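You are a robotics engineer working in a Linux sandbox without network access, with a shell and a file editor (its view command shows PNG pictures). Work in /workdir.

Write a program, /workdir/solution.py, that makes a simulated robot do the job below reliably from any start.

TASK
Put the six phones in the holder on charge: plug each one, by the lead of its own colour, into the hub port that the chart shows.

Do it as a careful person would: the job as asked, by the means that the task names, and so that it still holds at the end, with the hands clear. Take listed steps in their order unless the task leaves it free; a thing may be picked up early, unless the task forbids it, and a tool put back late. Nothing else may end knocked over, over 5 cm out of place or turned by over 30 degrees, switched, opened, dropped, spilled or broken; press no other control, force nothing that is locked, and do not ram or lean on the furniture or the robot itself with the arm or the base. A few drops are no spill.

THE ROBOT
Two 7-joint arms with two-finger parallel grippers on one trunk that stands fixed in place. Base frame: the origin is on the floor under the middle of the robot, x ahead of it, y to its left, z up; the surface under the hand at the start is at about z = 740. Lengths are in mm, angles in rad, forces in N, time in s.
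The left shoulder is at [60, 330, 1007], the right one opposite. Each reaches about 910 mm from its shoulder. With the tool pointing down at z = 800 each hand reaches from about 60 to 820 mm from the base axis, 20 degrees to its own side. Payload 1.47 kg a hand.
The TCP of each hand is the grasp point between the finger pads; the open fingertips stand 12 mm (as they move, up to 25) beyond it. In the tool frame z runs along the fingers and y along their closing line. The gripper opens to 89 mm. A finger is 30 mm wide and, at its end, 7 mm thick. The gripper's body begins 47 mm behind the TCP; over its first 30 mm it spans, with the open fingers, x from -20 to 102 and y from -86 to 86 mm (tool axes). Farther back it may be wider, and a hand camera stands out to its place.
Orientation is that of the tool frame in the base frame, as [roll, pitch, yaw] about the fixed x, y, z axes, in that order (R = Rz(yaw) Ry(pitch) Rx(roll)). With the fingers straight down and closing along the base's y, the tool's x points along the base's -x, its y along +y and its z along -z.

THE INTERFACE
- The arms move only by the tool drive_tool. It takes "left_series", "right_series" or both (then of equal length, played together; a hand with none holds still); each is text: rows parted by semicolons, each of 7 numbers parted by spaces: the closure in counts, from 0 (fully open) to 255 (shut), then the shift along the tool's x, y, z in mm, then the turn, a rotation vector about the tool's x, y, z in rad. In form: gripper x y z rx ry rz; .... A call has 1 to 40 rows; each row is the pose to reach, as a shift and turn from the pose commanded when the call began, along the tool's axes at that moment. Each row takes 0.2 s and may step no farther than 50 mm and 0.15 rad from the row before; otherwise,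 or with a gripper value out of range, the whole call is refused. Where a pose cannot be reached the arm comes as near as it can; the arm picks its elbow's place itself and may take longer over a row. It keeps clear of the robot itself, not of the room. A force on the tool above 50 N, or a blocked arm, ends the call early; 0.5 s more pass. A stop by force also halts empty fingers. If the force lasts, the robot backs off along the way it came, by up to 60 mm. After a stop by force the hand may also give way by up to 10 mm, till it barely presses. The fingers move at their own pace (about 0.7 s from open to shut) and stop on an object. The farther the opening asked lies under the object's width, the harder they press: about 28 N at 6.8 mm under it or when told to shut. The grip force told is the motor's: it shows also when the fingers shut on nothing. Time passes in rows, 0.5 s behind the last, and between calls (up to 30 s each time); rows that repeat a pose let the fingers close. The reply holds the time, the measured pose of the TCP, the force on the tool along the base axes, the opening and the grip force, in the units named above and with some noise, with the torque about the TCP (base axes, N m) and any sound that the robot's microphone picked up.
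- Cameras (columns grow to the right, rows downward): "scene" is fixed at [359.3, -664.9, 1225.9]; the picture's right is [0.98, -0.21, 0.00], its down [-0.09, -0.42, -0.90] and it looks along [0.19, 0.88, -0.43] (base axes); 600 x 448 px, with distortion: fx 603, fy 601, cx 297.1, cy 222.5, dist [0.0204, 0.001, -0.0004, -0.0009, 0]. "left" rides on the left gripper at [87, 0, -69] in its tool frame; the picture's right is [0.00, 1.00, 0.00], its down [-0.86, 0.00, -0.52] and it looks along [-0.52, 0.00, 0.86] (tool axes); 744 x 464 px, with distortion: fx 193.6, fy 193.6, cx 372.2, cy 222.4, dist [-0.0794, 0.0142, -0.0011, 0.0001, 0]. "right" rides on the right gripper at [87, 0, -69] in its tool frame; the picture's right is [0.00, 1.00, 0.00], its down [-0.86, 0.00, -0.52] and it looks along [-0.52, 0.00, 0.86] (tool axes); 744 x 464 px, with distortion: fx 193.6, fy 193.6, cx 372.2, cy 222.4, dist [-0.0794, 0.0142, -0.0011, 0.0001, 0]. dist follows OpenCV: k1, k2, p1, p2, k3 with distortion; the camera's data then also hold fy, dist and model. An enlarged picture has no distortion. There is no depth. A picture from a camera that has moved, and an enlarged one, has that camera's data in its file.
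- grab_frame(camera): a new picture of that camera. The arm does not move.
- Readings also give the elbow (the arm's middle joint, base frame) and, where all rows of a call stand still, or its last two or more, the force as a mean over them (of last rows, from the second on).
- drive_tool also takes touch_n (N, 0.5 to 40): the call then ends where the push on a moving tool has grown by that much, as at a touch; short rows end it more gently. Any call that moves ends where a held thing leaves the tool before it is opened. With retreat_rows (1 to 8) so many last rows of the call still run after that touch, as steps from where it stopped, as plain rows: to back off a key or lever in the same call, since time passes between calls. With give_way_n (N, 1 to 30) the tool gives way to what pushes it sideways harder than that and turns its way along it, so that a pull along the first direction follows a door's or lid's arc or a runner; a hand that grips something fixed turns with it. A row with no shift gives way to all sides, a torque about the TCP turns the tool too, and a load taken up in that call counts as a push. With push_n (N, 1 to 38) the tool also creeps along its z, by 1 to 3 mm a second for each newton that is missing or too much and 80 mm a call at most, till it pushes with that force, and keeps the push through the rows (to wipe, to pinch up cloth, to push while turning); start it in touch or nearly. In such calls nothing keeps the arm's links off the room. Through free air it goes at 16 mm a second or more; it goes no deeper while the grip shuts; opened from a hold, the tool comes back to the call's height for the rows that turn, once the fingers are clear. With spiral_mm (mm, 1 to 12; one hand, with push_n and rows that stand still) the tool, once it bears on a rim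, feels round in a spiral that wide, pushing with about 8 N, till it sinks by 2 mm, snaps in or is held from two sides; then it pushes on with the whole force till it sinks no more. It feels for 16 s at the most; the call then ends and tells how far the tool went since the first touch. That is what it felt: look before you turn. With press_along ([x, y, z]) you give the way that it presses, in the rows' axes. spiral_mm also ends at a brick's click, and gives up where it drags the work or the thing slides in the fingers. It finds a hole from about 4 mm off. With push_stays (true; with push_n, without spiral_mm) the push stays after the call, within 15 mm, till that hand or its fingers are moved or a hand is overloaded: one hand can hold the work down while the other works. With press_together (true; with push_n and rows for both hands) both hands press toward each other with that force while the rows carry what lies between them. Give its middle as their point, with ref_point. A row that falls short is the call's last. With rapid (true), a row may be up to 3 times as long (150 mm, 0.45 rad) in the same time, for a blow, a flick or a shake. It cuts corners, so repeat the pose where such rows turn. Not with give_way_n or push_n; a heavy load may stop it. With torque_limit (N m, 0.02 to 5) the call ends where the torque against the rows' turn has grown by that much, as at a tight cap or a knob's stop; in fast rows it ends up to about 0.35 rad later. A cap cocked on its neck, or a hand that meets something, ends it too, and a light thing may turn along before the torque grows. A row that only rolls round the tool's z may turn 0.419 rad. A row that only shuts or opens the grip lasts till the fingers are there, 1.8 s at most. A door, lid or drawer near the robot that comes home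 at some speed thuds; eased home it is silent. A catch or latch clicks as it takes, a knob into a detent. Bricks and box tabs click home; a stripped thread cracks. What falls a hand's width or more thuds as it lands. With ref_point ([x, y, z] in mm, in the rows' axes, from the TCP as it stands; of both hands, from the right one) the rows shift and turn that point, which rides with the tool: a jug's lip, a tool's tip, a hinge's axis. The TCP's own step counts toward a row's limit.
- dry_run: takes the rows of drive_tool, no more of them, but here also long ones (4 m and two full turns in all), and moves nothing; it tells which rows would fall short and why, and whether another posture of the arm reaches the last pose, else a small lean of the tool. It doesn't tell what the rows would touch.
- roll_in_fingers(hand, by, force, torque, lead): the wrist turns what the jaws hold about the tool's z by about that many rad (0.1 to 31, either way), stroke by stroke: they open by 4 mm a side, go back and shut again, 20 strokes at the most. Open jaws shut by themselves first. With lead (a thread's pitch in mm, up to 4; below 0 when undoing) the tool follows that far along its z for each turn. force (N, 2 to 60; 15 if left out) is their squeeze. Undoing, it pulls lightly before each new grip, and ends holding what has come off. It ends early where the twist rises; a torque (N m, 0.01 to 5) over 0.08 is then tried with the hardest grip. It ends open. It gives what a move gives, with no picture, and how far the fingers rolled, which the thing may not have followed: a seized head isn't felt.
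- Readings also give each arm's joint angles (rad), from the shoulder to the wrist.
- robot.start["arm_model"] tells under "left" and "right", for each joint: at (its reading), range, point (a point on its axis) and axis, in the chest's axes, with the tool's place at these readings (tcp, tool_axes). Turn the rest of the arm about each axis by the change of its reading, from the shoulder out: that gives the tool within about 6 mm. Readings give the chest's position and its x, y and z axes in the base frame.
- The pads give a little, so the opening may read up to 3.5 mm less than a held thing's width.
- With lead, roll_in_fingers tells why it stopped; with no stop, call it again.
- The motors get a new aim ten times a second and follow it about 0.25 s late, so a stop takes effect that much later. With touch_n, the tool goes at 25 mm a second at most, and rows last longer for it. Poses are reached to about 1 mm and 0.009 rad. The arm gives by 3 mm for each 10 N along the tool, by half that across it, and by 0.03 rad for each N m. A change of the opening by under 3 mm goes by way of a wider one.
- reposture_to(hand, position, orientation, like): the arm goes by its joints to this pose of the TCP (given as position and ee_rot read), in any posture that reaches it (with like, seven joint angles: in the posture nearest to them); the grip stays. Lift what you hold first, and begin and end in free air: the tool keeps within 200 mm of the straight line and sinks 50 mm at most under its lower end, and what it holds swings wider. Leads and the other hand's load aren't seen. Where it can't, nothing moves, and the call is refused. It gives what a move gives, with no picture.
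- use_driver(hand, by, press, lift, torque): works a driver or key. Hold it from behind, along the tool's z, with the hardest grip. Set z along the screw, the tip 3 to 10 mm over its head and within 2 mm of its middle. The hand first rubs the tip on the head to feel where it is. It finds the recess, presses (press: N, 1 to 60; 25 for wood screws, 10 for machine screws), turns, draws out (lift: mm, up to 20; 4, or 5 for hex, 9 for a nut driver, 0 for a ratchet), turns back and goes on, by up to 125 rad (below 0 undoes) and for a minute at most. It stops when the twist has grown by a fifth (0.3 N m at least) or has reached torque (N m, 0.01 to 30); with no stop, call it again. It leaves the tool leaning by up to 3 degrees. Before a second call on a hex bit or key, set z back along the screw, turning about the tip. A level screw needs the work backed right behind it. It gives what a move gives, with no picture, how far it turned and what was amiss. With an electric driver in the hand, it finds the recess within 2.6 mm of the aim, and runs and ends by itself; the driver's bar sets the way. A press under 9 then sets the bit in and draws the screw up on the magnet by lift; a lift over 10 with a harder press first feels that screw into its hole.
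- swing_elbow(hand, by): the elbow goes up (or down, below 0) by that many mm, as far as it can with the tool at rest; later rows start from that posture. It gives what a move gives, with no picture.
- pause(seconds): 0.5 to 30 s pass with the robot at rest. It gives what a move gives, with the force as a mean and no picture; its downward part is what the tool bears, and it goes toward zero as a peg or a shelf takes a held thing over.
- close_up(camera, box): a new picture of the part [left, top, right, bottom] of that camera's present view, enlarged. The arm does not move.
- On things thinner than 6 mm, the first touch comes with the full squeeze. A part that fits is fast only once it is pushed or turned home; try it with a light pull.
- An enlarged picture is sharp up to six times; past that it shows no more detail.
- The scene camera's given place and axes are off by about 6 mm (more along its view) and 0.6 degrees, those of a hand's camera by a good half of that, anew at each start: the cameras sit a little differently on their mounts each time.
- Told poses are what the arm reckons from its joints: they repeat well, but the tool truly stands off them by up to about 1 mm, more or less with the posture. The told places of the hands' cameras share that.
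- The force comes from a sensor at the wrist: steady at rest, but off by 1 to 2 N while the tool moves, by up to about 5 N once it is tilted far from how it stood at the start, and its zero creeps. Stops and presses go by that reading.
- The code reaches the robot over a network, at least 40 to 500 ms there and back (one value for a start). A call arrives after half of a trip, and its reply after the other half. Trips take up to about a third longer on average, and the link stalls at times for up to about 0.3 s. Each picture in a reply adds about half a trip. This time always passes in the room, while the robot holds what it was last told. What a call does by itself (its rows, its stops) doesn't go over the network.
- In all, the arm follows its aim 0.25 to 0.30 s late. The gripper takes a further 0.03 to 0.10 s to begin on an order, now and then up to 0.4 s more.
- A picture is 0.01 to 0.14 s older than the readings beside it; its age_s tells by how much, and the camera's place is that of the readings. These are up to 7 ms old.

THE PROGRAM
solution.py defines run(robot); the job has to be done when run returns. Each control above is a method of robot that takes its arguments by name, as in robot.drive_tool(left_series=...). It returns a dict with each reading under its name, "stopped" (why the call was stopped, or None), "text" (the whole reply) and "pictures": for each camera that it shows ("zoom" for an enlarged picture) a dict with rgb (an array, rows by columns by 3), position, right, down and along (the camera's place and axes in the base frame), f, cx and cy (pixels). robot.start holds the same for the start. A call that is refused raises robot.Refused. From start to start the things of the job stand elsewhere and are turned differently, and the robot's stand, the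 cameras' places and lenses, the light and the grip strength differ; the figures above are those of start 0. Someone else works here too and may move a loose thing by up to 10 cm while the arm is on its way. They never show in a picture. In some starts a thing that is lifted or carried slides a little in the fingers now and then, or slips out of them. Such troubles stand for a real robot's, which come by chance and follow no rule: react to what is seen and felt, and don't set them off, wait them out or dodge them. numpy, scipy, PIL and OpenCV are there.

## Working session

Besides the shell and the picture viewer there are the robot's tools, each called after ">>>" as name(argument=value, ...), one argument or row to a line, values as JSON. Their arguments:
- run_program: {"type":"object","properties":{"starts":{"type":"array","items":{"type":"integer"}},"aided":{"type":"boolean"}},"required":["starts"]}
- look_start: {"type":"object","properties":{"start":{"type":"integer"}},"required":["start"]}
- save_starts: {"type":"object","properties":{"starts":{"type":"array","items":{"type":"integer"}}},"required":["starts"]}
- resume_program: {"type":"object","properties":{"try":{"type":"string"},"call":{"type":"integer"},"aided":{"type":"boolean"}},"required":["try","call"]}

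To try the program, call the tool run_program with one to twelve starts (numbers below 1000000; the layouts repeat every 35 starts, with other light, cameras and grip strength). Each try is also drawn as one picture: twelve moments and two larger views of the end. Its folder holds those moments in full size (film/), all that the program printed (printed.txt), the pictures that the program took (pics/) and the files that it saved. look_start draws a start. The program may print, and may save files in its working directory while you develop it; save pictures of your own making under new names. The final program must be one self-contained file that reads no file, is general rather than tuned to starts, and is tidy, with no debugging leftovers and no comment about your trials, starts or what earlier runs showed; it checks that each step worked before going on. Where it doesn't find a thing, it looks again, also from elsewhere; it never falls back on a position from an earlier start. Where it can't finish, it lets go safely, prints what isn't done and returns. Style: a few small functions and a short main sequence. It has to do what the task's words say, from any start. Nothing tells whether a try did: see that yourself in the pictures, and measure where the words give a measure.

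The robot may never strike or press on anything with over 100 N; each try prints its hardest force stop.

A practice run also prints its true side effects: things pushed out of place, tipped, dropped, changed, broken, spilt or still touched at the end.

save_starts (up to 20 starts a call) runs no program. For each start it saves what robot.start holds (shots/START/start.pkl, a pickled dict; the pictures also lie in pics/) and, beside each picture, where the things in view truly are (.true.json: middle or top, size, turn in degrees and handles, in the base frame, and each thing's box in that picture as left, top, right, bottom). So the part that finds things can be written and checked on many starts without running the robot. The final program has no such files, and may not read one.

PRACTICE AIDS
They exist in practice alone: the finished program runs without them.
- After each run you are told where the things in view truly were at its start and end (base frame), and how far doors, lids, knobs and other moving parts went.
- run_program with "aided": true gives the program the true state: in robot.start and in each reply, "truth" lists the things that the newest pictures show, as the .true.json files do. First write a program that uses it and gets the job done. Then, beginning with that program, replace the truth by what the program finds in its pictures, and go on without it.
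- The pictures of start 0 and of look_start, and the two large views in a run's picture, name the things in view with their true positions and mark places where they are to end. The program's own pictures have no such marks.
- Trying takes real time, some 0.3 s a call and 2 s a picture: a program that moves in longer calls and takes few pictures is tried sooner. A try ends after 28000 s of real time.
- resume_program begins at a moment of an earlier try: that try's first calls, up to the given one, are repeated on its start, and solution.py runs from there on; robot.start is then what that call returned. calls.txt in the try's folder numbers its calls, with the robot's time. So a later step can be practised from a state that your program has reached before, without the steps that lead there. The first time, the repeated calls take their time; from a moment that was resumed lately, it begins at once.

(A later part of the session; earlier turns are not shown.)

```bash
cd /workdir; cat src/c_view.py src/d_bench.py src/d_hub.py src/e_plug.py
```

```text
class View:
    """A picture of a hand's camera, placed with the correction of that camera's mount."""

    def __init__(self, picture, hand):
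        self.rgb, self.white, self.paints = np.asarray(picture["rgb"]), hand.white, {}
        self.focal = np.array([picture["f"], picture.get("fy", picture["f"])])
        self.centre = np.array([picture["cx"], picture["cy"]])
        self.dist = np.array(picture.get("dist", np.zeros(5)), float)
        self.told = np.array(picture["position"]), np.column_stack([picture[k] for k in ("right", "down", "along")])
        self.place(hand.mount)
        self.tool, self.mount, self.truths = (hand.p.copy(), hand.R.copy()), hand.mount.copy(), hand.reply.get('truth') #DEV

    def place(self, mount):
        self.eye, self.axes = self.told[0] + self.told[1] @ mount[:3], self.told[1] @ turn(mount[3:])
        return self

    def project(self, points):
        local = (np.asarray(points, float) - self.eye) @ self.axes
        xy = local[..., :2] / np.maximum(local[..., 2:], 1)
        r2 = np.minimum((xy ** 2).sum(-1, keepdims=True), 9)
        k1, k2, p1, p2, _ = self.dist
        xy = xy * (1 + k1 * r2 + k2 * r2 ** 2 + 2 * (xy @ [p2, p1])[..., None]) + r2 * [p2, p1]
        return xy * self.focal + self.centre

    def ray(self, point):
        return unit(point - self.eye)

    def shows(self, points):
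        pixels = self.project(points)
        return ((pixels > 0) & (pixels < self.rgb.shape[1::-1])).all(-1)

    def sample(self, points, image):
        return pick(image, self.project(points))

    def paint(self, colour):
        """For each pixel about 1 where it shows that colour, and about 0 elsewhere."""
        if colour not in self.paints:
            rgb = cv2.GaussianBlur(self.rgb.astype(np.float32), (0, 0), 0.7) / self.white
            light = rgb.mean(-1)
            tint = (rgb - light[..., None]) / (light[..., None] + 0.04)
            if colour == "white":
                amount = light * (2.9 - 5.4 * np.linalg.norm(tint, axis=-1)) - 0.5
            else:
                hue = np.array(PAINTS[colour]) / np.mean(PAINTS[colour]) - 1
                along, across = tint @ unit(hue), tint @ unit(np.cross(hue, np.ones(3)))
                amount = (along - 1.3 * abs(across)) / np.linalg.norm(hue) * 1.4
            self.paints[colour] = np.clip(amount, 0, 1).astype(np.float32)
        return self.paints[colour]


def pick(image, pixels):
    flat = pixels.reshape(-1, pixels.shape[-2], 2).astype(np.float32)
    values = cv2.remap(image, flat, None, cv2.INTER_LINEAR, borderMode=cv2.BORDER_REPLICATE)
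    return values.reshape(pixels.shape[:-1] + image.shape[2:])


def sheet(middle, half_height, half_width, step, up=X, left=Y):
    """A grid of points in a plane, laid out like a picture of it."""
    rows = step * np.arange(round(half_height / step), -round(half_height / step) - 1, -1)[:, None, None]
    columns = step * np.arange(round(half_width / step), -round(half_width / step) - 1, -1)[None, :, None]
    return middle + rows * up + columns * left


def best_match(image, pattern, grid):
    """The grid point on which a pattern fits the image best, and how well."""
    _, score, _, (column, row) = cv2.minMaxLoc(cv2.matchTemplate(image, pattern, cv2.TM_CCOEFF_NORMED))
    return grid[row + pattern.shape[0] // 2, column + pattern.shape[1] // 2], score


def around(middle, *half):
    """The corners of a box."""
    return middle + np.array(list(itertools.product(*[(-h, h) for h in half])))


def distance(points, boxes):
    """How far points lie from the nearest of some boxes; below zero within one."""
    out = np.maximum(boxes[:, 0] - points[..., None, :], points[..., None, :] - boxes[:, 1])
    return (np.linalg.norm(np.maximum(out, 0), axis=-1) + np.minimum(out.max(-1), 0)).min(-1)


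def block(top, low, high):
    """A box that stands on the floor, with its sides and top given from a point."""
    return [[*(top[:2] + low), 0], top + high]


class Bench:
    """What stands on the table, as boxes: the solid things, and the arches of the finished leads."""

    def __init__(self):
        self.hub, self.heading, self.wall, self.leads, self.sounds = None, 0.0, 450.0, [], ""
        self.boxes = self.arches = np.full((1, 2, 3), -1e4)

    def update(self):
        hub, tops = self.hub, np.array([lead.phone.at for lead in self.leads]).reshape(-1, 3)
        self.wall = hub[1] + 435
        boxes = [block(hub, [-41, -107], [31, 107, 0]), block(hub, [130, -229], [192, 229, 16]),
                 block(hub, [275, -330], [900, 900, 900]), block(hub, [-900, 435], [900, 900, 900]),
                 block(hub, [-170, -900], [900, -385, -5])]
        boxes += [block(top, [-8, -38], [8, 38, 0]) for top in tops]
        for way in (1, -1):
            if ((tops[:, 1] - hub[1]) * way > 0).sum() < len(PAINTS) / 2:
                boxes.append(block(hub + 112 * way * Y, [150, -112], [172, 112, 102]))
        for end in (end for lead in self.leads for end in lead.ends if end.done):
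            boxes += [block(end.at, [-5, -8], [5, 8, 36]), block(end.at, [-2, -2], [2, 2, 75])]
        arches = [block(at, [-35, -40], [35, 40, 85]) for lead in self.leads if lead.done
                  for at in np.linspace(lead.port.at, lead.phone.at, 3)]
        self.boxes, self.arches = np.array(boxes), np.array(arches or boxes[:1])

    def landing(self, eye, point, height):
        """Where a thing of that height would lie if it shows in line with a point; None if it would hang."""
        levels = np.arange(TABLE + 70, TABLE - 0.5, -1.0)
        line = eye + (point - eye) * ((levels + height - eye[2]) / (point[2] - eye[2]))[:, None]
        inside = np.r_[distance(line - height * Z, self.boxes) < 0, True]
        at = line[max(inside.argmax() - 1, 0)]
        resting = at[2] < TABLE + 1 + height or distance(at - (height + 2) * Z, self.boxes) < -0.5
        return at if resting and distance(np.linspace(at + 3 * Z, eye, 80), self.boxes).min() > 0 else None


def find_hub(view):
    """Rough middle of the hub's row of ports, and how well it matches."""
    grid = sheet(np.array([560, 60, TABLE + 35]), 240, 400, 2.0)
    x, y, _ = sheet(np.zeros(3), 56, 124, 2.0).transpose(2, 0, 1)
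    pattern = ((x > -40) & (x < 30) & (abs(y) < 106)).astype(np.float32)
    pattern[(abs(x) < 4) & (abs(y) < 94) & (abs(y % 34 - 17) < 7)] = -1
    return best_match(view.sample(grid, view.rgb.min(-1).astype(np.float32)), pattern, grid)


def find_socket(view, guess, kind, colour, reach):
    """The socket near a guessed place on a level face of that colour, and how well it matches."""
    half = np.array(kind.socket) / 2
    grid = sheet(guess, *(half + 1.6 + reach), 0.2)
    offsets = abs(sheet(np.zeros(3), *(half + 1.6), 0.2)[..., :2] / half)
    pattern = ((np.linalg.norm(offsets, axis=-1) if kind is ROUND else offsets.max(-1)) > 1).astype(np.float32)
    soften = lambda image: cv2.GaussianBlur(image, (0, 0), 2.5)
    return best_match(soften(view.sample(grid, view.paint(colour))), soften(pattern), grid)


def hub_white(view, hub):
    """The colour in which a camera shows the white top of the hub."""
    pixels = view.sample(sheet(hub - 5 * X, 28, 96, 2.0), view.rgb).reshape(-1, 3).astype(float)
    return np.median(pixels[pixels.sum(1) >= np.median(pixels.sum(1))], axis=0)


def fit_ports(views, hub):
    """The camera's mount and the hub's place and turn that agree best with the ports in several views."""
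    seen = []
    for view in views:
        rough, _ = hub_near(view, hub)
        for port in PORTS:
            at, score = find_socket(view, rough + port, WIDE, "white", 7)
            if score > 0.8:
                seen.append((view, port, view.project(at), np.linalg.norm(at - view.eye) / view.focal[0]))
    need(len(seen) >= 9, "the hub's ports are not to be seen")

    def misses(v):
        off = [(view.place(v[:6]).project(v[6:9] + turn(Z * v[9]) @ port) - pixel) * scale / 0.3
               for view, port, pixel, scale in seen]
        return np.r_[np.ravel(off), v[:3] / 2.5, v[3:6] / 0.005, (v[6:9] - hub) / [30, 30, 0.8], v[9]]

    fit = least_squares(misses, np.r_[np.zeros(6), hub, 0], loss="soft_l1", x_scale="jac")
    note('ports', len(seen), np.round(fit.x, 3), 'rms', np.std(fit.fun[:2 * len(seen)]) * 0.3) #DEV
    return fit.x[:6], fit.x[6:9], fit.x[9]


def hub_near(view, hub):
    """The middle of the row of ports near a guessed place."""
    grid = sheet(hub, 24, 116, 0.5)
    x, y, _ = sheet(np.zeros(3), 8, 100, 0.5).transpose(2, 0, 1)
    pattern = 1 - ((abs(x) < 3.3) & (abs(y % 34 - 17) < 7.1)).astype(np.float32)
    return best_match(view.sample(grid, view.paint("white")), pattern, grid)


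def crossing(sightings):
    """The point nearest to the lines from some eyes through some points, and how far it lies from them."""
    across = np.array([np.eye(3) - np.outer(unit(at - eye), unit(at - eye)) for eye, at in sightings])
    eyes = np.array([eye for eye, _ in sightings])
    point = np.linalg.solve(across.sum(0), np.einsum("nij,nj->i", across, eyes))
    return point, np.linalg.norm(np.einsum("nij,nj->ni", across, point - eyes), axis=1).max()


def phone_socket(view, hub, colour):
    """The socket in the top of the phone of that colour: its place at a guessed height, its kind and its score."""
    grid = sheet(hub + [160, 0, 95], 55, 290, 1.0)
    x, y, _ = abs(sheet(np.zeros(3), 10, 22, 1.0)).transpose(2, 0, 1)
    pattern = ((x < 5.5) & ((x > 2.5) | (y > 4))).astype(np.float32)
    paint = view.sample(grid, view.paint(colour)) * view.shows(grid)
    top = grid.reshape(-1, 3)[cv2.filter2D(paint, -1, pattern - 0.7 * (x > 8)).argmax()]
    return max(((*find_socket(view, top, kind, colour, [4, 28]), kind) for kind in (FLAT, ROUND)), key=lambda s: s[1])


def find_phones(views, hub):
    """Place and kind of the socket of each phone that two views agree on."""
    phones = {}
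    for colour in PAINTS:
        seen = [(view.eye, *phone_socket(view, hub, colour)) for view in views]
        seen = sorted((s for s in seen if s[2] > 0.85), key=lambda s: -s[2])
        for first, second in itertools.combinations(seen, 2):
            at, miss = crossing([first[:2], second[:2]])
            if miss < 1 and 70 < at[2] - hub[2] < 120:
                phones[colour] = at, first[3]
                note('phone', colour, np.round(at - hub, 1), first[3].name, round(miss, 2), round(first[2], 2), round(second[2], 2)) #DEV
                break
    return phones


def chart_digits(view):
    """The six digits of the chart: the mask of each, and the pixels on the line that leads to it."""
    light = cv2.GaussianBlur(view.rgb.max(-1), (0, 0), 0.8).astype(np.float32)
    paper = cv2.morphologyEx(light, cv2.MORPH_CLOSE, np.ones((25, 25), np.uint8))
    _, labels, stats, _ = cv2.connectedComponentsWithStats((light < 0.55 * paper).astype(np.uint8))
    digits = []
    for label, (left, top, width, height, area) in enumerate(stats):
        box = np.s_[top:top + height, left:left + width]
        if 0.5 < width / height < 0.95 and 0.3 < area / (width * height) < 0.8 and paper[box].min() > 0.6 * paper.max():
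            line = sheet(np.array([left + width / 2, top - 0.5 * height]), 0.15 * height, 0.3 * height, 1, Y[:2], X[:2])
            digits.append(((labels[box] == label).astype(np.float32), line))
    digits = sorted(digits, key=lambda digit: -len(digit[0]))[:6]
    return digits if len(digits) == 6 and len(digits[5][0]) > 0.8 * len(digits[0][0]) else None


def read_chart(chart, hub_view, ports):
    """The port for each colour: the one whose printed digit matches that at the end of the colour's line."""
    digits = chart_digits(chart)
    if digits is None:
        return None
    ink = 255 - hub_view.rgb.max(-1).astype(np.float32)
    printed = [hub_view.sample(sheet(port - 23 * X, 14, 11, 0.4), ink) for port in ports]
    glyphs = [cv2.resize(mask, (round(44 * mask.shape[1] / len(mask)), 44)) for mask, _ in digits]
    alike = np.array([[cv2.matchTemplate(p, np.pad(g, 4), cv2.TM_CCOEFF_NORMED).max() for p in printed] for g in glyphs])
    tinted = np.array([[np.percentile(pick(chart.paint(colour), line), 90) * (colour != "white") for _, line in digits]
                       for colour in PAINTS])
    port_of, digit_of = (linear_sum_assignment(-table)[1] for table in (alike, tinted))
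    note('chart', np.round(alike[range(6), port_of], 2), np.round(tinted[range(6), digit_of], 2), port_of[digit_of] + 1) #DEV
    if np.median(alike[range(6), port_of]) < 0.65 or np.sort(tinted[range(6), digit_of])[1] < 0.4:
        return None
    return dict(zip(PAINTS, ports[port_of[digit_of]]))


# A plug's place is the middle of its body's front face; its axes are its way, its width and its thickness.
Plug = namedtuple("Plug", "colour kind at axes score", defaults=[0.0])
HANGING = [10, 10, 10, 0.4, 0.2, 0.2]


def body_points(kind):
    """Points on the rounded rims of a plug's body, in its own axes."""
    angles = np.radians(np.arange(7.5, 360, 15))
    ways = np.c_[np.cos(angles), np.sin(angles)]
    core = np.sign(ways) * (np.array([kind.width, kind.thick]) / 2 - kind.radius)
    rims = []
    for bend in np.radians([0, 30, 60, 90]):
        back, rim = BEVEL * (1 - np.sin(bend)), core + ways * (kind.radius - BEVEL * (1 - np.cos(bend)))
        rims += [np.c_[np.full(len(rim), x), rim] for x in (-back, back - kind.length)]
    return np.vstack(rims)


def outline(view, plug, count=72):
    """Evenly spread points on the body's outline in a view, in its own axes, with their outward ways."""
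    points = body_points(plug.kind)
    pixels = view.project(plug.at + points @ plug.axes.T)
    hull = cv2.convexHull(pixels.astype(np.float32), returnPoints=False)[:, 0]
    hull = np.r_[hull, hull[0]]
    sides = np.diff(pixels[hull], axis=0)
    run = np.r_[0, np.cumsum(np.linalg.norm(sides, axis=1))]
    marks = (np.arange(count) + 0.5) / count * run[-1]
    way = sides[np.searchsorted(run, marks) - 1]
    normals = np.c_[way[:, 1], -way[:, 0]] / np.linalg.norm(way, axis=1, keepdims=True)
    return np.column_stack([np.interp(marks, run, column) for column in points[hull].T]), normals


def edges(view, colour, pixels, normals, reach):
    """How many pixels out along each normal the colour ends, and how plainly."""
    steps = np.linspace(-reach, reach, 41)
    lines = pixels[:, None] + steps[:, None] * normals[:, None]
    gap = max(1.5, reach / 8) * normals[:, None]
    paint, rgb = view.paint(colour), view.rgb.astype(np.float32)
    jump = np.linalg.norm(pick(rgb, lines - 0.6 * gap) - pick(rgb, lines + 0.6 * gap), axis=-1)
    ends = np.clip(pick(paint, lines - 2 * gap) - pick(paint, lines + 2 * gap), 0, 1)
    best = (jump * ends ** 2 * (1 - 0.5 * (steps / reach) ** 2)).argmax(1)
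    return steps[best], ends[np.arange(len(best)), best]


def outline_misses(view, plug, reach, between_fingers):
    """How far a shifted plug's outline lies from the edges near this one's, in units of blur, and their plainness."""
    scale = view.focal[0] / ((plug.at - view.eye) @ view.axes[:, 2])
    points, normals = outline(view, plug)
    points, normals = (part[abs(normals[:, 1]) >= 0.8 * between_fingers] for part in (points, normals))
    pixels, blur = view.project(plug.at + points @ plug.axes.T), 0.5 + 0.05 * scale
    out, plain = edges(view, plug.colour, pixels, normals, max(reach * scale, 2.0))
    misses = lambda plug: (((view.project(plug.at + points @ plug.axes.T) - pixels) * normals).sum(1) - out) / blur
    return misses, plain, np.full(len(plain), max(1, reach * scale / 6 / blur))


def fit_plug(views, guess, slack, between_fingers=False):
    """The plug whose outline fits some views best; slack tells how freely it shifts and turns about its own axes."""
    middle, stiff, v = guess.axes[:, 0] * -guess.kind.length / 2, 1 / np.square(slack), np.zeros(6)

    def moved(v):
        spin = turn(guess.axes @ v[3:])
        return guess._replace(at=guess.at + guess.axes @ v[:3] + middle - spin @ middle, axes=spin @ guess.axes)

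    for reach in (3.5, 2, 1.2, 0.8):
        misses, plain, loose = zip(*(outline_misses(view, moved(v), reach, between_fingers) for view in views))
        plain, loose = np.concatenate(plain), np.concatenate(loose)
        off = lambda v: np.concatenate([miss(moved(v)) for miss in misses])
        for _ in range(4):
            now = off(v)
            J = np.column_stack([(off(v + 1e-3 * e) - now) / 1e-3 for e in np.eye(6)])
            weight = plain / (loose ** 2 + now ** 2) / 4
            v = v - np.linalg.solve(J.T * weight @ J + np.diag(stiff), J.T * weight @ now + stiff * v)
    return moved(v)._replace(score=np.mean(np.minimum(2 * plain, 1) * np.exp(-0.5 * off(v) ** 2)))


def likely_places(view, grid, colour, cable=False):
    """Points of a millimetre grid at which a view shows a plug or a free stretch of cable, with heading and score."""
    paint = view.sample(grid, view.paint(colour))
    clutter = 4 * np.max([view.sample(grid, view.paint(c)) > 0.5 for c in PAINTS], axis=0) if cable else paint
    mean = lambda image, mask: cv2.filter2D(image.astype(np.float32), -1, mask / mask.sum())
    x, y, _ = sheet(np.zeros(3), 28, 28, 1.0).transpose(2, 0, 1)
    headings, scores = np.radians(np.arange(0, 180, 15)), []
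    for heading in headings:
        along, across = abs(x * np.cos(heading) + y * np.sin(heading)), abs(y * np.cos(heading) - x * np.sin(heading))
        body = (along < 13) & (across < (1.5 if cable else 5))
        beside = (along < 22) & (across < 13) & (across > (5 if cable else np.where(along < 18, 10, 4.5)))
        scores.append(mean(paint, body) - mean(clutter, beside))
    best = np.max(scores, axis=0) * cv2.erode(view.shows(grid).astype(np.uint8), np.ones((25, 25)))
    while best.max() > 0.33:
        row, column = np.unravel_index(best.argmax(), best.shape)
        yield grid[row, column], headings[np.argmax([score[row, column] for score in scores])], best[row, column]
        cv2.circle(best, (int(column), int(row)), 10, 0, -1)


def middle_of(plug):
    return plug.at - plug.kind.length / 2 * plug.axes[:, 0]


def flipped(plug):
    return plug._replace(at=plug.at - plug.kind.length * plug.axes[:, 0], axes=plug.axes * [-1, -1, 1])


def level_axes(plug):
    """The plug's way on the table, the way across it, and up."""
    return frame(Z, plug.axes[:, 0])


def spans(plug):
    """How broad and how high the plug lies."""
    kind, (c, s) = plug.kind, abs(plug.axes[2, :0:-1])
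    core = np.array([kind.width, kind.thick]) - 2 * kind.radius
    return core @ [[c, s], [s, c]] + 2 * kind.radius


def on_edge(plug):
    return plug.kind is not ROUND and abs(plug.axes[2, 1]) > 0.6


def footprint(plug, ahead, half_length, half_width):
    """Points in a level strip along a lying plug, about a place so far ahead of its front."""
    return sheet(plug.at + ahead * plug.axes[:, 0], half_length, half_width, 1.0, *level_axes(plug).T[:2])


def facing(view, plug):
    """The plug turned so that its lead is behind it; scored down unless its colour fills it and ends at its tip."""
    paint = lambda *strip: view.sample(footprint(*strip), view.paint(plug.colour))
    tail = lambda plug: paint(plug, -plug.kind.length - 11, 8, 2).max(1).mean()
    best = max(plug, flipped(plug), key=tail)
    filled = paint(best, -plug.kind.length / 2, 11, 3).mean()
    beyond = paint(best, 15, 2, 4).max(1).mean()
    return best._replace(score=best.score * min(1, 0.4 + tail(best)) * min(1, 0.3 + filled) * (1 - 0.5 * beyond))


def settle(view, colour, kinds, middle, way):
    """The best fit of any of the kinds, flat or on edge, to a plug that lies about there."""
    fits = []
    for kind, roll, shift in itertools.product(kinds, (0, np.pi / 2), (-5, 0, 5)):
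        if not (roll and kind is ROUND):
            raised = (view.eye - middle) / (view.eye - middle)[2] * (kind.width - kind.thick) / 2 * (roll > 0)
            guess = Plug(colour, kind, middle + raised + way * (kind.length / 2 + shift), frame(Z, way) @ turn(X * roll))
            fit = facing(view, fit_plug([view], guess, [5, 2, 5, 0.1, 0.2, 0.08] if roll else [5, 5, 2, 0.1, 0.08, 0.2]))
            fits.append(fit._replace(score=fit.score + 0.008 * (spans(fit)[0] - WIDE.width) - 0.05 * (roll > 0)))
    return max(fits, key=lambda plug: plug.score)


def distinct(plugs):
    """The plugs without those that lie where a better one does."""
    kept = []
    for plug in sorted(plugs, key=lambda plug: -plug.score):
        if all(np.linalg.norm(middle_of(plug) - middle_of(other)) > 11 for other in kept):
            kept.append(plug)
    return kept


def lying_places(view, bench, colour, cable):
    """Middles, ways and scores of the likely places on the table and on what stands there."""
    grid = sheet(np.array([*bench.hub[:2] + [45, 30], TABLE + 4]), 230, 410, 1.0)
    for at, heading, score in likely_places(view, grid, colour, cable):
        middle = bench.landing(view.eye, at, 2 if cable else 4.5)
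        if middle is not None and not (colour == "white" and np.all(abs(middle - bench.hub) < [45, 110, 15])):
            yield middle, turn(Z * heading)[:, 0], score


def lying_plugs(view, bench, colour, kinds):
    """The plugs of one colour that a view shows lying about, the plainest first."""
    places = itertools.islice(lying_places(view, bench, colour, False), 8)
    return [plug for plug in distinct(settle(view, colour, kinds, at, way) for at, way, _ in places) if plug.score > 0.45]


def lying_cable(view, bench, colour):
    """Stretches of the cable of one colour that a view shows lying free on the table."""
    return [Plug(colour, CABLE, at + CABLE.length / 2 * way, frame(Z, way), 0.8 * score)
            for at, way, score in itertools.islice(lying_places(view, bench, colour, True), 30)
            if score > 0.6 and at[2] < TABLE + 4 and at[0] > bench.hub[0] - 150]


def hanging_plug(views, colour, spot, way):
    """The wide plug that two views from along a level way show hanging about a spot; or None."""
    left, fits = np.cross(Z, way), []
    grid = sheet(spot + 20 * Z, 125, 110, 1.0, Z, left)
    for pair in itertools.product(*(list(itertools.islice(likely_places(view, grid, colour), 3)) for view in views)):
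        middle, miss = crossing([(view.eye, place[0]) for view, place in zip(views, pair)])
        if miss < 4 and np.linalg.norm(middle - spot) < 150 and len(fits) < 12:
            down = (np.cos(pair[-1][1]) * Z + np.sin(pair[-1][1]) * left) * -np.sign(np.cos(pair[-1][1]))
            fits += [fit_plug(views, Plug(colour, WIDE, middle + 14 * down, frame(turn(down * roll) @ -way, down)), HANGING)
                     for roll in np.radians([0, 45, -45, 90])]
    return max((plug for plug in fits if plug.score > 0.4), key=lambda plug: plug.score, default=None)


def sideways_shift(view, plug):
    """How far across the line of sight a view shows a plug from where it is taken to be, and how plainly."""
    middle = middle_of(plug)
    axes, half = frame(view.ray(middle), Z).T[:2], np.array([17, plug.kind.width / 2 + 2])
    hull = cv2.convexHull(view.project(plug.at + body_points(plug.kind) @ plug.axes.T).round().astype(np.int32))
    shape = view.sample(sheet(middle, *half, 0.2, *axes), cv2.fillConvexPoly(np.zeros(view.rgb.shape[:2], np.float32), hull, 1))
    grid = sheet(middle, *(half + [9, 2.4]), 0.2, *axes)
    at, score = best_match(view.sample(grid, view.paint(plug.colour)), shape, grid)
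    return at - middle, score
```

```bash
cd /workdir; cat src/f_lead.py src/f_survey.py src/g_pick.py
```

```text
class End:
    """One plug of a lead, with the socket that it belongs in, the colour round that socket and its hand."""

    def __init__(self, hand, colour, kind, at, face):
        self.hand, self.colour, self.kind, self.at, self.face, self.done = hand, colour, kind, at, face, False

    def __str__(self):
        return f"the {self.colour} lead's plug for the {'hub' if self.kind is WIDE else 'phone'}"


class Lead:
    """A lead with its two ends, the hub's first, and the hand on whose side it lies."""

    def __init__(self, hand, colour, port, socket, kind):
        self.hand, self.colour, self.moved, self.tried, self.failures, self.trouble = hand, colour, False, [], 0, None
        self.port, self.phone = End(hand.other, colour, WIDE, port, "white"), End(hand, colour, kind, socket, colour)
        self.ends = [self.port, self.phone]

    @property
    def loose(self):
        return [end for end in self.ends if not end.done]

    @property
    def done(self):
        return not self.loose


def rise(hand, height=TABLE + 175):
    if hand.p[2] < height:
        hand.move(np.array([*hand.p[:2], height]), step=25)


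def park(hand):
    """Takes the hand up and out of the way."""
    place = hand.bench.hub + [-140, 310 * hand.sign, 260]
    if np.linalg.norm(hand.p - place) > 20:
        rise(hand)
        hand.travel(place, frame([0.2, 0, -1], X))


def sight_hub(hands):
    """A first place for the hub, from the pictures at the start or else from above the table."""
    hub, score = max((find_hub(View(hand.lens, hand)) for hand in hands), key=lambda found: found[1])
    for eye in ([480, 0, 1080], [420, -100, 1120], [540, 60, 1120]):
        if score < 0.62 and hands[0].aim(np.array(eye), np.array([*eye[:2], TABLE])):
            hub, score = find_hub(hands[0].look(around(np.array([*eye[:2], TABLE]), 400, 400, 0)))
    need(score >= 0.62, "the hub is not to be seen")
    return hub


def calibrate(hand):
    """Finds the camera's mount and colour cast, and the hub, from three views of the ports; returns the first."""
    bench, views, side = hand.bench, [], hand.sign * Y
    for eye, target, up in ((-60 * X + 70 * side + 200 * Z, -60 * X + 70 * side, X),
                            (-110 * X + 20 * side + 190 * Z, 30 * X + 20 * side, X),
                            (-100 * X + 60 * side + 190 * Z, 40 * X + 60 * side, -X)):
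        if hand.aim(bench.hub + eye, bench.hub + target, up):
            views.append(hand.look(around(bench.hub - 15 * X, 35, 125, 0)))
    hand.white = hub_white(need(views, "the hub is out of reach")[0], bench.hub)
    for view in views:
        view.white = hand.white
    hand.mount, bench.hub, heading = fit_ports(views, bench.hub)
    bench.heading = heading if abs(heading) > 0.02 else 0.0
    bench.update()
    return views[0].place(hand.mount)


def survey_phones(hand):
    """The sockets of the phones on the hand's side, from as many views as it takes."""
    hub, views, phones = hand.bench.hub, [], {}
    for x, y in ((130, 50), (130, 150), (100, 100), (150, 0)):
        if 2 * len(phones) < len(PAINTS) and hand.aim(hub + [x, y * hand.sign, 290], hub + [x + 30, y * hand.sign, 0]):
            views.append(hand.look(around(hub + [160, 110 * hand.sign, 95], 20, 115, 0)))
            phones = {c: s for c, s in find_phones(views, hub).items() if (s[0][1] - hub[1]) * hand.sign > 0}
    return phones


def survey_chart(hand, hub_view):
    """The port for each colour."""
    bench = hand.bench
    for eye in ([0, 0, 290], [40, -50, 320], [-40, 30, 260]):
        if hand.aim(bench.hub + eye, bench.hub + [330, 0, 50]):
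            chart = hand.look(bench.hub + np.array([[290, 280, 80], [290, -280, 80], [370, 0, 370]]))
            ports = read_chart(chart, hub_view, bench.hub + PORTS @ turn(Z * bench.heading).T)
            if ports:
                return ports
    raise Setback("the chart cannot be read")


def survey(hands):
    """Finds the hub, the phones and the chart, and lists the leads from the middle outward."""
    bench, phones = hands[0].bench, {}
    if bench.hub is None:
        bench.hub = sight_hub(hands)
        bench.update()
    for hand in hands:
        park(hand.other)
        hub_view = calibrate(hand)
        phones[hand] = survey_phones(hand)
    ports = survey_chart(hand, hub_view)
    leads = [Lead(hand, colour, ports[colour], *socket) for hand in hands for colour, socket in phones[hand].items()]
    bench.leads = sorted(leads, key=lambda lead: abs(lead.phone.at[1] - bench.hub[1] + 15))
    bench.update()
    need(len(leads) == len(PAINTS), "its phone is not to be seen")


def sits(view, end):
    """Whether a view shows an end's plug standing over its socket."""
    body = sheet(end.at + 20 * Z, 6, 3, 1.0, Z, Y)
    dump(f'{tag()}_inspect_{end.colour}', view, socket=end.at); note('inspect', end, round(find_socket(view, end.at, end.kind, end.face, 3)[1], 2), round(float(view.sample(body, view.paint(end.colour)).mean()), 2)) #DEV
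    return find_socket(view, end.at, end.kind, end.face, 3)[1] < 0.85 and view.sample(body, view.paint(end.colour)).max() > 0.3


def inspect(hand):
    """Looks whether the plugs of the leads on the hand's side are still in their sockets."""
    bench = hand.bench
    park(hand.other)
    need(hand.aim(bench.hub + [0, 70 * hand.sign, 330], bench.hub + [70, 70 * hand.sign, 0]), "there is no view")
    for end in (end for lead in bench.leads if lead.hand is hand for end in lead.ends if end.done):
        end.done = sits(hand.look(around(end.at + 15 * Z, 15, 15, 25)), end)
    bench.update()


# A grip on a lying plug: with the camera over its lead (1) or over its tip (-1), and the tool's lean and roll.
Grip = namedtuple("Grip", "way lean roll")
FIRM_GRIPS = [Grip(1, lean, roll) for roll in (0, 0.12, -0.12) for lean in (0.21, 0.32, 0.45)]
TURNED_GRIPS = [Grip(-1, lean, 0) for lean in (0, 0.25)]
CLIMB = 150 * Z


def search(lead, hand):
    """Where the lead can be picked up, the best first: by the plug that is wanted, by the other, by its cable."""
    wanted, found = lead.loose[-1], []
    spots = [(40, 160), (70, 290), (70, 30), (-70, 220), (-70, 20)]
    for x, y in reversed(spots) if lead.moved else spots:
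        spot = hand.bench.hub + [x, y * hand.sign, -30]
        if not any(plug.kind is wanted.kind and plug.score > 0.6 for plug in found) and hand.aim(spot + 300 * Z, spot - 40 * X):
            view = hand.look(around(spot + 30 * X, 130, 170, 0))
            found += lying_plugs(view, hand.bench, lead.colour, [end.kind for end in lead.loose])
            dump(f'{tag()}_search_{lead.colour}', view, plugs=found); note('search', x, y, [brief(p) for p in found if p.kind is not CABLE][-3:]) #DEV
            found += lying_cable(view, hand.bench, lead.colour)
    tries = lambda plug: sum(np.linalg.norm(middle_of(plug) - at) < 15 for at in lead.tried)
    return sorted(found, key=lambda plug: 0.3 * ((plug.kind is not wanted.kind) + (plug.kind is CABLE) + 1.5 * tries(plug)) - plug.score)


def grips_for(lead, plug):
    """The plug that is wanted is only taken so that it can be plugged in, the rest only from a lead that is all loose."""
    if plug.kind is lead.loose[-1].kind:
        return [] if on_edge(plug) else FIRM_GRIPS
    return FIRM_GRIPS[:3] + TURNED_GRIPS if lead.loose == lead.ends else []


def gap(plug):
    """How far the fingers are open when they come down."""
    return max(spans(plug)[0] + 6, 13)


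def grip_pose(plug, grip):
    """The TCP's pose for a lying plug: leaning over its lead, with the fingers short of its front."""
    R = turn(X * grip.roll) @ frame([np.sin(grip.lean), 0, -np.cos(grip.lean)], -grip.way * X)
    corners = around(24 * Z, 15, gap(plug) / 2 + 6, 0) @ R.T
    p = [plug.kind.length / 2 - 3.5 - corners[:, 0].max(), 24 * -R[1, 2], -spans(plug)[1] / 2 - corners[:, 2].min()]
    return middle_of(plug) + level_axes(plug) @ p, level_axes(plug) @ R


def postures_for(hand, p, R, opening):
    """Postures from which the hand can come down to a low pose, if that is clear of everything."""
    middles, radii = hand_balls(p + np.outer([3, 30, 60, 90], Z), R, opening)
    if (distance(middles, hand.bench.boxes) - radii).min() < 1:
        return []
    return [q for q in hand.chain.postures(p + CLIMB, R, hand.bench.wall) if hand.reaches(p, R, q, 3, ARM)]


def approach(lead, hand, plugs):
    """Takes the hand over the first of the plugs that has a grip clear of everything; returns the plug and that grip."""
    for plug in plugs:
        for grip in grips_for(lead, plug):
            p, R = grip_pose(plug, grip)
            if hand.travel(p + CLIMB, R, postures_for(hand, p, R, gap(plug))):
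                note('grip', plug.kind.name, grip) #DEV
                lead.tried.append(middle_of(plug))
                hand.move(p + 45 * Z, R, step=30)
                return plug, grip
    raise Setback("it lies out of sight or out of reach")


def close_look(lead, hand, plug):
    """The plug, or the stretch of cable, as it shows from just above."""
    view = hand.look(around(middle_of(plug), 36, 36, 0))
    if plug.kind is CABLE:
        stretches = lying_cable(view, hand.bench, lead.colour)
        seen = [s if s.axes[:, 0] @ plug.axes[:, 0] > 0 else flipped(s) for s in stretches]
    else:
        middle = middle_of(plug) - (view.eye - plug.at) / (view.eye - plug.at)[2] * (spans(plug)[1] - plug.kind.thick) / 2
        seen = [settle(view, plug.colour, [end.kind for end in lead.loose], middle, level_axes(plug)[:, 0])]
    dump(f'{tag()}_close_{plug.colour}', view, plugs=seen, guess=plug); [note('close', brief(s), 'moved', np.round(s.at - plug.at, 1), truth_of(view, s)) for s in sorted(seen, key=lambda s: np.linalg.norm(s.at - plug.at))[:1]] #DEV
    seen = need([s for s in seen if s.score > 0.4], "it does not lie where it seemed to")
    return min(seen, key=lambda s: np.linalg.norm(s.at - plug.at))


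def reach_for(lead, hand):
    """Brings the hand over a lead, anew if that lies otherwise than it seemed; returns the plug and the grip for it."""
    plugs = search(lead, hand)
    for _ in range(3):
        first, grip = approach(lead, hand, plugs)
        plug = close_look(lead, hand, first)
        if np.linalg.norm(plug.at - first.at) < 12 and plug.axes[:, 0] @ first.axes[:, 0] > 0.9 and grip in grips_for(lead, plug):
            return plug, grip
        rise(hand)
        plugs = [plug] + [other for other in plugs if other is not first]
    raise Setback("it does not lie where it seemed to")


def touch_down(hand, p, R, opening):
    """Lowers the fingers to the table beside a plug."""
    hand.move(p + 16 * Z, R, opening, step=20, rest=1)
    hand.move(p - 4 * Z, R, step=3, touch_n=3)
    note('touch', round(hand.p[2] - p[2], 1)) #DEV
    need(hand.p[2] < p[2] + 2.8, "something lies close beside it")
    hand.move(np.array([*p[:2], hand.p[2] + 0.7]))


def close_on(hand, plug):
    """Closes the fingers on a plug, which they turn square to them."""
    at, way = (hand.R.T @ v * [1, 0, 1] for v in (middle_of(plug) - hand.p, plug.axes[:, 0]))
    hand.move(opening=0, rest=1)
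    note('width', hand.width) #DEV
    need(hand.width > 1.5, "the fingers missed it")
    hand.held = plug._replace(at=at + plug.kind.length / 2 * unit(way), axes=frame(np.cross(way, Y), way))
    hand.firm = -1.0 < hand.width - plug.kind.width < 0.6


def release(hand):
    """Opens the fingers a little."""
    hand.held = None
    hand.move(opening=hand.width + 6, rest=1)


def fetch(lead, hand):
    """Picks a lead up from the table: by the plug that is wanted, else by whatever can be had."""
    wanted = lead.loose[-1]
    park(hand.other)
    hand.move(opening=30)
    plug, grip = reach_for(lead, hand)
    touch_down(hand, *grip_pose(plug, grip), gap(plug))
    close_on(hand, plug)
    hand.firm &= plug.kind is wanted.kind and hand is wanted.hand
    lead.moved, lead.tried = True, []
    rise(hand, hand.p[2] + CLIMB[2])
```

```bash
cd /workdir; cat src/h_hang.py src/i_seat.py src/y_main.py src/z_dev.py
```

```text
def station(hand):
    """Where a hand lets a plug hang for the other one, and the level way along which that one comes."""
    hub = hand.bench.hub
    out = max(hand.sign * hub[1] + 165, 120)
    return np.array([hub[0] - 50, hand.sign * out, hub[2] + 55]), turn(Z * hand.sign * max(0.25, out / 620))[:, 0]


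def trailing(hand, way, lean):
    """The tool's axes with which the held lead leaves the fingers backward from a level way."""
    return frame(lean * way - Z, way * np.sign(hand.held.axes[0, 0]))


def hang(hand, turned=0.0, dangle=None):
    """Lifts the held lead until it hangs free, and brings its lower plug, so far from the TCP, gently to the station."""
    spot, way = station(hand)
    way, chain, wall = turn(Z * turned) @ way, hand.chain, hand.bench.wall
    top, R = spot + 45 * way + 430 * Z if dangle is None else spot - dangle, trailing(hand, way, 0.75)
    upright = [q for q in chain.postures(top, R, wall) if q[5] > 0 and abs(chain.elbow(q)[1]) > 200 and chain.elbow(q)[2] > 1200]
    for share in (0, 0.4, 0.7, 1):
        lift = np.array([*(hand.p + share * (top - hand.p))[:2], top[2]])
        low = lift - 180 * Z * (hand.p[2] < top[2] - 80)
        goals = [chain.inverse(low, R, q, wall)[0] for q in upright if all(hand.reaches(p, R, q, 3) for p in (lift, low))]
        if hand.travel(low, R, goals):
            for p in (lift, top):
                hand.move(p, R, step=np.linalg.norm(p - hand.p) / 12.5 + 0.1)
            return
    raise Setback("it cannot be lifted")


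def put_down(hand):
    """Lays what the hand holds on the table at its side."""
    spot = hand.bench.hub + [-100, 290 * hand.sign, 0]
    if hand.travel(spot + CLIMB, trailing(hand, hand.sign * Y, 0.25)):
        hand.move(spot, step=20)
    release(hand)
    rise(hand)


def lay_out(hand):
    """Lays the lead that a hand holds straight along the clear strip before the hub, its free end first."""
    way = hand.sign * Y
    park(hand.other)
    hang(hand)
    for out, lean in ((0, 0.25), (20, 0), (40, -0.3), (80, -0.3), (120, -0.4)):
        if hand.travel(hand.bench.hub + [-100, 0, 400] + out * way, trailing(hand, way, lean)):
            note('lay', out, lean) #DEV
            hand.hear(hand.robot.pause(seconds=4.0))
            hand.move(hand.p + 50 * way - 110 * Z, step=10)
            break
    put_down(hand)


def air_pose(plug, back=0.0, lean=0.25):
    """The TCP's pose for a plug that points down, or so far before it: the fingers reach past it, short of its front."""
    R = frame([np.sin(lean), 0, -np.cos(lean)], -X)
    return plug.at + plug.axes @ ([-3, 0, back - 10] - R @ [-15, 0, 24]), plug.axes @ R


def seated(end):
    """An end's plug as it sits in its socket."""
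    return Plug(end.colour, end.kind, end.at + Z, turn(Z * end.hand.bench.heading) @ frame(-X, -Z))


def bring(end, p, R):
    """Travels in a posture that gets to an end's socket, best with a bent wrist and the lead on the inner side."""
    hand, chain = end.hand, end.hand.chain
    goals = [q for q in chain.postures(p, R, hand.bench.wall) if hand.reaches(*air_pose(seated(end)), q, 10, ARM)]
    inward = lambda q: (hand.sign * chain.forward(np.linspace(hand.q, q, 9))[1][:, 1, 0]).max() < 0.7
    best = [q for q in goals if (inward(q) if hand.held else abs(q[5]) > 0.6)]
    if not best: note('OUTWARD' if hand.held else 'STRAIGHT', end, hand.q, *goals) #DEV
    return hand.travel(p, R, best) or hand.travel(p, R, goals)


def toward(plug, way):
    """The plug with that face as its top which looks against a level way."""
    return plug._replace(axes=plug.axes * ([1, 1, 1] if plug.axes[:, 2] @ way < 0 else [1, -1, -1]))


def still_view(hand, points, colour):
    """A picture taken once nothing of that colour swings in it any more."""
    view = hand.look(points)
    for _ in range(12):
        hand.hear(hand.robot.pause(seconds=1.0))
        last, view = view, hand.look(points)
        note('hang', hand.reply['t'], (abs(view.paint(colour) - last.paint(colour)) > 0.5).mean().round(5)) #DEV
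        if (abs(view.paint(colour) - last.paint(colour)) > 0.5).mean() < 0.002:
            break
    return view


def sight_hanging(end):
    """The end's hanging plug, or None, from two views side by side, and the second of these."""
    hand, (spot, way) = end.hand, station(end.hand.other)
    p, R = air_pose(Plug(end.colour, end.kind, spot + 50 * Z, frame(-way, -Z)), 110)
    hand.move(opening=50)
    need(any(bring(end, p + side * hand.sign * np.cross(Z, way), R) for side in (80, -80)), "the other hand cannot get to it")
    views = [still_view(hand, around(spot + 20 * Z, 40, 40, 70), end.colour)]
    hand.move(p, R, rest=1)
    views.append(hand.look(around(spot + 20 * Z, 40, 40, 70)))
    plug = hanging_plug(views, end.colour, spot, way)
    [dump(f'{tag()}_hang_{end.colour}', view, plugs=[plug] if plug else [], spot=spot, way=way) for view in views]; note('pair', plug and (np.round(plug.at - spot, 1), np.round(Rot.from_matrix(frame(-way, -Z).T @ toward(plug, way).axes).as_rotvec(), 2), round(float(plug.score), 2), truth_of(views[1], plug))) #DEV
    return plug, views[1]


def askew(plug, way):
    """How far a hanging plug is turned from facing a hand that comes along a level way."""
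    facing = -toward(plug, way).axes[:, 2]
    return np.arctan2(np.cross(way, facing)[2], way @ facing)


def lean_for(hand, plug):
    """A lean with which the hand can take a hanging plug without a change of posture; or None."""
    way = station(hand.other)[1]
    clear = lambda lean: all(hand.reaches(*air_pose(toward(plug, way), back, lean), hand.q, 5) for back in (0, 40))
    return next(filter(clear, (0.25, 0.4, 0.12)), None) if abs(askew(plug, way)) < 0.5 else None


def present(holder, plug, turned):
    """Turns and shifts the hanging lead so that the other hand can take its plug; returns the holder's new turn."""
    spot, way = station(holder)
    turns = [holder.sign * ((holder.sign * (turned - askew(plug, way) + extra) + 2.3) % np.pi - 2.3)
             for extra in (0, 0.25, -0.25, 0.45, -0.45)]
    fits = lambda new: lean_for(holder.other, plug._replace(at=spot, axes=turn(Z * (new - turned)) @ plug.axes))
    new = next(filter(fits, turns), turns[0])
    note('present', round(turned, 2), round(new, 2), fits(new)) #DEV
    hang(holder, new, turn(Z * (new - turned)) @ (plug.at - holder.p))
    return new


def take(end, plug, view, lean):
    """The end's hand closes on its hanging plug, after a look from near by."""
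    hand, way = end.hand, station(end.hand.other)[1]
    need(hand.shift(*air_pose(toward(plug, way), 40, lean)), "its plug hangs out of reach")
    near = hand.look(around(middle_of(plug), 22, 22, 28))
    plug = toward(fit_plug([view, near], fit_plug([near], plug, HANGING), HANGING), way)
    dump(f'{tag()}_near_{end.colour}', near, plugs=[plug]); note('near', lean, np.round(Rot.from_matrix(frame(-way, -Z).T @ plug.axes).as_rotvec(), 2), round(plug.score, 2), truth_of(near, plug)) #DEV
    need(plug.score > 0.4, "its plug does not hang where it seemed to")
    hand.move(*air_pose(plug, 0, lean), step=15, rest=1)
    close_on(hand, plug)


def hand_over(lead, misses):
    """Lets the lead hang by its small plug, turned otherwise after a miss, and takes the wide one with the other hand."""
    holder, taker = lead.phone.hand, lead.port.hand
    turned = -1.0 * holder.sign * misses
    hang(holder, turned)
    for _ in range(3):
        plug, view = sight_hanging(lead.port)
        lean = lean_for(taker, need(plug, "no plug hangs from it"))
        if lean:
            return take(lead.port, plug, view, lean)
        turned = present(holder, plug, turned)
    raise Setback("its plug hangs out of reach")


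def make_way(lead):
    """With a plug in each hand: slackens the lead, and leaves room for the wide plug to go to its port."""
    holder, taker = lead.phone.hand, lead.port.hand
    above = lead.port.at + [30, 125 * holder.sign, 335]
    if np.linalg.norm(holder.p - above) > 20:
        need(holder.shift(above, holder.R) or holder.travel(above, holder.R), "it cannot be slackened")


def over(end, height, aside=0.0):
    """The TCP's pose that holds an end's plug upright, with its tip so high over its socket or a place beside that."""
    held = end.hand.held
    R = seated(end).axes @ held.axes.T
    return end.at + aside + height * Z - R @ (held.at + held.kind.tip * held.axes[:, 0]), R


def depth(end):
    """How far the plug's tip is below the rim of its socket."""
    return (over(end, 0)[0] - end.hand.p)[2]


def sight_held(hand):
    """Looks how the plug sits in the fingers, as far as that shows across the line of sight."""
    held = hand.held
    hand.firm &= abs(hand.width - held.kind.width) < 1.3
    need(hand.firm, "its plug has turned in the fingers")
    plug = held._replace(at=hand.p + hand.R @ held.at, axes=hand.R @ held.axes)
    view = hand.look(around(middle_of(plug), 14, 14, 24))
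    shift, score = sideways_shift(view, plug)
    dump(f'{tag()}_held_{held.colour}', view, plugs=[plug._replace(at=plug.at + shift)], guess=plug); note('held', round(score, 2), 'moved', np.round(shift, 1), truth_of(view, plug)) #DEV
    if score > 0.35:
        hand.held = held._replace(at=held.at + hand.R.T @ shift)


def feel_held(end, side):
    """Touches the plug's tip on the face beside its socket, which tells how it sits along the line of sight."""
    hand, aside = end.hand, side * (-14 * X if end.kind is WIDE else 12 * end.hand.sign * Y)
    hand.move(*over(end, 8, aside), step=20, rest=1)
    hand.move(*over(end, -10, aside), step=2, touch_n=3)
    note('poke', round(depth(end), 1), (hand.stopped or '')[:30]) #DEV
    need(hand.stopped, "the face round its socket is not to be felt")
    sight = middle_of(hand.held) - hand.camera[0]
    hand.held = hand.held._replace(at=hand.held.at + sight * depth(end) / (hand.R @ sight)[2])


def sight_socket(end):
    """Looks past the held plug where its socket is; tells whether that shows free."""
    end.hand.move(*over(end, 22), step=20, rest=1)
    view = end.hand.look(around(end.at + 15 * Z, 10, 14, 22))
    at, score = find_socket(view, end.at, end.kind, end.face, [7, 4])
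    dump(f'{tag()}_socket_{end.colour}', view, socket=at); note('socket', np.round(at - end.at, 1), round(score, 2), 'HIDDEN' * (score < 0.75)) #DEV
    if score > 0.4 + 0.05 * np.linalg.norm(at - end.at):
        end.at = at
    return score > 0.75


def sweep(end):
    """Wipes a cable that lies over the socket backward with the plug's tip."""
    for height, ahead in ((8, -20), (2, -20)):
        end.hand.move(*over(end, height, ahead * X), step=10)
    end.hand.move(*over(end, 2, 9 * X), step=4, touch_n=3)
    end.hand.move(*over(end, 2), step=5)


def regrip(hand, higher):
    """Takes hold of a standing plug anew, somewhat higher."""
    place, held = hand.p + higher * Z, hand.held
    release(hand)
    for _ in range(2):
        hand.move(place)
    hand.held = held._replace(at=held.at + higher * held.axes[:, 0])
    hand.move(opening=0, rest=1)


def push_home(end):
    """Feels for the socket under the plug and pushes it in, with a new grip if need be; tells whether it snapped in."""
    hand, before = end.hand, len(end.hand.bench.sounds)
    snapped = lambda: "snap" in hand.bench.sounds[before:]
    hand.move(push_n=18, press_along=(hand.R.T @ -Z).tolist(), rest=2, spiral_mm=2.5)
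    note('SEAT', end, round(depth(end), 1), 'snap' * snapped(), [v for k, v in hand.reply.items() if 'first touch' in k], (hand.stopped or '')[30:90]) #DEV
    if not snapped() and 3.5 < depth(end) < end.kind.tip + 16:
        regrip(hand, 4)
        note('AGAIN', hand.width) #DEV
        if not snapped():
            hand.move(push_n=24, press_along=(hand.R.T @ -Z).tolist(), rest=10)
    if snapped(): note('SNAPPED') #DEV
    return snapped()


def hover(end):
    """The pose over a socket from which the held plug shows against a dark ground."""
    return over(end, 85 if end.kind is WIDE else 58)


def seat(end, side):
    """Plugs in a plug that hovers over its socket; tells whether it sits."""
    hand = end.hand
    hand.move(*hover(end), step=15)
    sight_held(hand)
    free = sight_socket(end)
    feel_held(end, side)
    if not free:
        sweep(end)
    if free or sight_socket(end):
        hand.move(*over(end, 5), rest=1)
    else:
        sweep(end)
    hand.move(*over(end, -2), step=2, touch_n=3)
    note('rim', round(depth(end), 1), (hand.stopped or '')[:30]) #DEV
    sits = depth(end) > -1.8 and push_home(end)
    dump(f'{tag()}_seated_{end.colour}', view := hand.look(around(end.at + 15 * Z, 10, 14, 20))); note(truth_of(view, hand.held)) #DEV
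    if not sits:
        hand.move(hand.p + (depth(end) + 12) * Z, step=8)
    return sits


def withdraw(hand):
    """Draws the fingers off a standing plug, and straight back from under its lead."""
    hand.move(hand.p + 16 * Z, step=8)
    hand.move(hand.p + [-60, 0, 30], step=15)
    place = np.array([hand.bench.hub[0] - 50, hand.p[1], hand.bench.hub[2] + 180])
    for R in (turn(Y * dip) @ hand.R for dip in (0, 0.4, 0.8, 1.1)):
        if place[0] < hand.p[0] and hand.reaches(place, R, hand.q, 10):
            note('withdraw', hand.side, R[2, 2].round(2)) #DEV
            return hand.move(place, R, step=20)
    if place[0] < hand.p[0]: note('SHORT withdraw') #DEV


def plug_in(lead):
    """Plugs in the lead's next plug, which its hand holds, and lets go of it."""
    end = lead.loose[0]
    hand = end.hand
    if hand.other.held:
        make_way(lead)
    else:
        park(hand.other)
    need(bring(end, hover(end)[0] - 30 * X, hover(end)[1]), "its socket is out of reach")
    end.done = need(seat(end, 1) or seat(end, -1), "its plug does not go in")
    release(hand)
    withdraw(hand)
    hand.bench.update()


def unplug(end):
    """Takes a wide plug out of the hub again, so that its lead can be lifted by it."""
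    hand, plug = end.hand, seated(end)
    p, R = air_pose(plug)
    park(hand.other)
    hand.move(opening=plug.kind.width + 6)
    need(any(bring(end, p + [-35, 0, height], R) for height in (110, 160, 50)), "its port is out of reach")
    for offset in ([-35, 0, 5], [0, 0, 0]):
        hand.move(p + offset, R, step=15, rest=1)
    close_on(hand, plug)
    end.done = False
    hand.bench.update()
    hand.move(p + 16 * Z, step=4)
    hand.move(p + [-30, 0, 150], step=25)


def let_go(lead, hand):
    """Frees a hand without dropping the lead or pulling at a socket."""
    if hand.other.held or lead.phone.done:
        release(hand)
        hand.move(hand.p - 60 * hand.R[:, 2])
    elif lead.port.done:
        put_down(hand)
    else:
        lay_out(hand)


def advance(lead, misses):
    """Does the next thing that a lead needs; after two misses in a row it gets a fresh start."""
    held, stuck = [end for end in lead.ends if end.hand.held], misses >= 2
    amiss = [end for end in held if stuck or not end.hand.firm]
    note('=====', lead.colour, 'let_go' if amiss else 'plug_in' if held == lead.loose else 'hand_over' if held == [lead.phone] else 'let_go' if held else 'unplug' if stuck and lead.port.done else 'fetch', misses, lead.hand.reply['t'], 'call', _CALLS[0]) #DEV
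    if amiss:
        let_go(lead, amiss[0].hand)
    elif held == lead.loose:
        plug_in(lead)
    elif held == [lead.phone]:
        hand_over(lead, misses)
    elif held:
        let_go(lead, lead.port.hand)
    elif stuck and lead.port.done:
        unplug(lead.port)
    else:
        fetch(lead, lead.port.hand if misses % 4 == 3 else lead.loose[-1].hand)


def connect(lead):
    """Works on a lead until both of its plugs sit, or for so many steps; the hands end empty."""
    misses, hands = 0, [end.hand for end in lead.ends]
    for _ in range(STEPS):
        if lead.done:
            break
        trouble = attempt(advance, lead, misses)
        misses, lead.trouble = (misses + 1, trouble) if trouble else (0, lead.trouble)
        for hand in hands:
            if trouble and not hand.held:
                attempt(rise, hand)
        if trouble or lead.done or lead.moved and not any(hand.held for hand in hands): dump(f'{tag()}_scene', View(lead.hand.robot.grab_frame(camera='scene')['pictures']['scene'], lead.hand)) #DEV
    lead.failures += not lead.done
    for hand in hands:
        if hand.held and attempt(let_go, lead, hand):
            attempt(release, hand)


def connect_all(hands):
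    """Connects lead after lead, those that failed last, and looks at the plugs when one popped out and at the end."""
    bench = hands[0].bench
    for _ in range(ROUNDS * len(PAINTS)):
        waiting = [lead for lead in bench.leads if not lead.done and lead.failures < ROUNDS]
        if not waiting:
            return
        bench.sounds = ""
        connect(min(waiting, key=lambda lead: lead.failures))
        if "pop" in bench.sounds or all(lead.done or lead.failures == ROUNDS for lead in waiting):
            note('===== all inspect 0', hands[0].reply['t'], 'call', _CALLS[0]) #DEV
            for hand in hands:
                attempt(inspect, hand)


def report(leads, trouble):
    for colour in sorted(set(PAINTS) - {lead.colour for lead in leads}):
        print(f"Not done: the {colour} lead; {trouble}.")
    for lead in leads:
        for end in lead.loose:
            print(f"Not done: {end}; {lead.trouble or 'it came out again'}.")
            note("Not done:", end, lead.trouble) #DEV


def run(robot):
    bench = Bench()
    left, right = hands = [Hand(robot, side, bench) for side in ("left", "right")]
    left.other, right.other = right, left
    trouble = attempt(survey, hands) and attempt(survey, hands)
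    connect_all(hands)
    for hand in hands:
        if bench.hub is not None:
            attempt(park, hand)
    report(bench.leads, trouble)


_run = run
_CALLS = [0]
class _Count:
    def __init__(self, robot): self.r = robot; self.start = robot.start; self.Refused = robot.Refused
    def __getattr__(self, name):
        def call(**kw):
            out = getattr(self.r, name)(**kw); _CALLS[0] += 1
            if out.get('heard') and 'snap' != out['heard']: note('HEARD', out['heard'])
            if out.get('t', 0) > 1300: raise TimeoutError('dev limit')
            return out
        return call
def run(robot):
    import traceback
    np.set_printoptions(precision=2, suppress=True, linewidth=250)
    try:
        _run(_Count(robot))
    except Exception:
        note(traceback.format_exc()); print('CRASH', traceback.format_exc().strip().split('\n')[-1][:200])
    note('END cpu', round(time.process_time()), 'real', round(time.time() - _T0))
```

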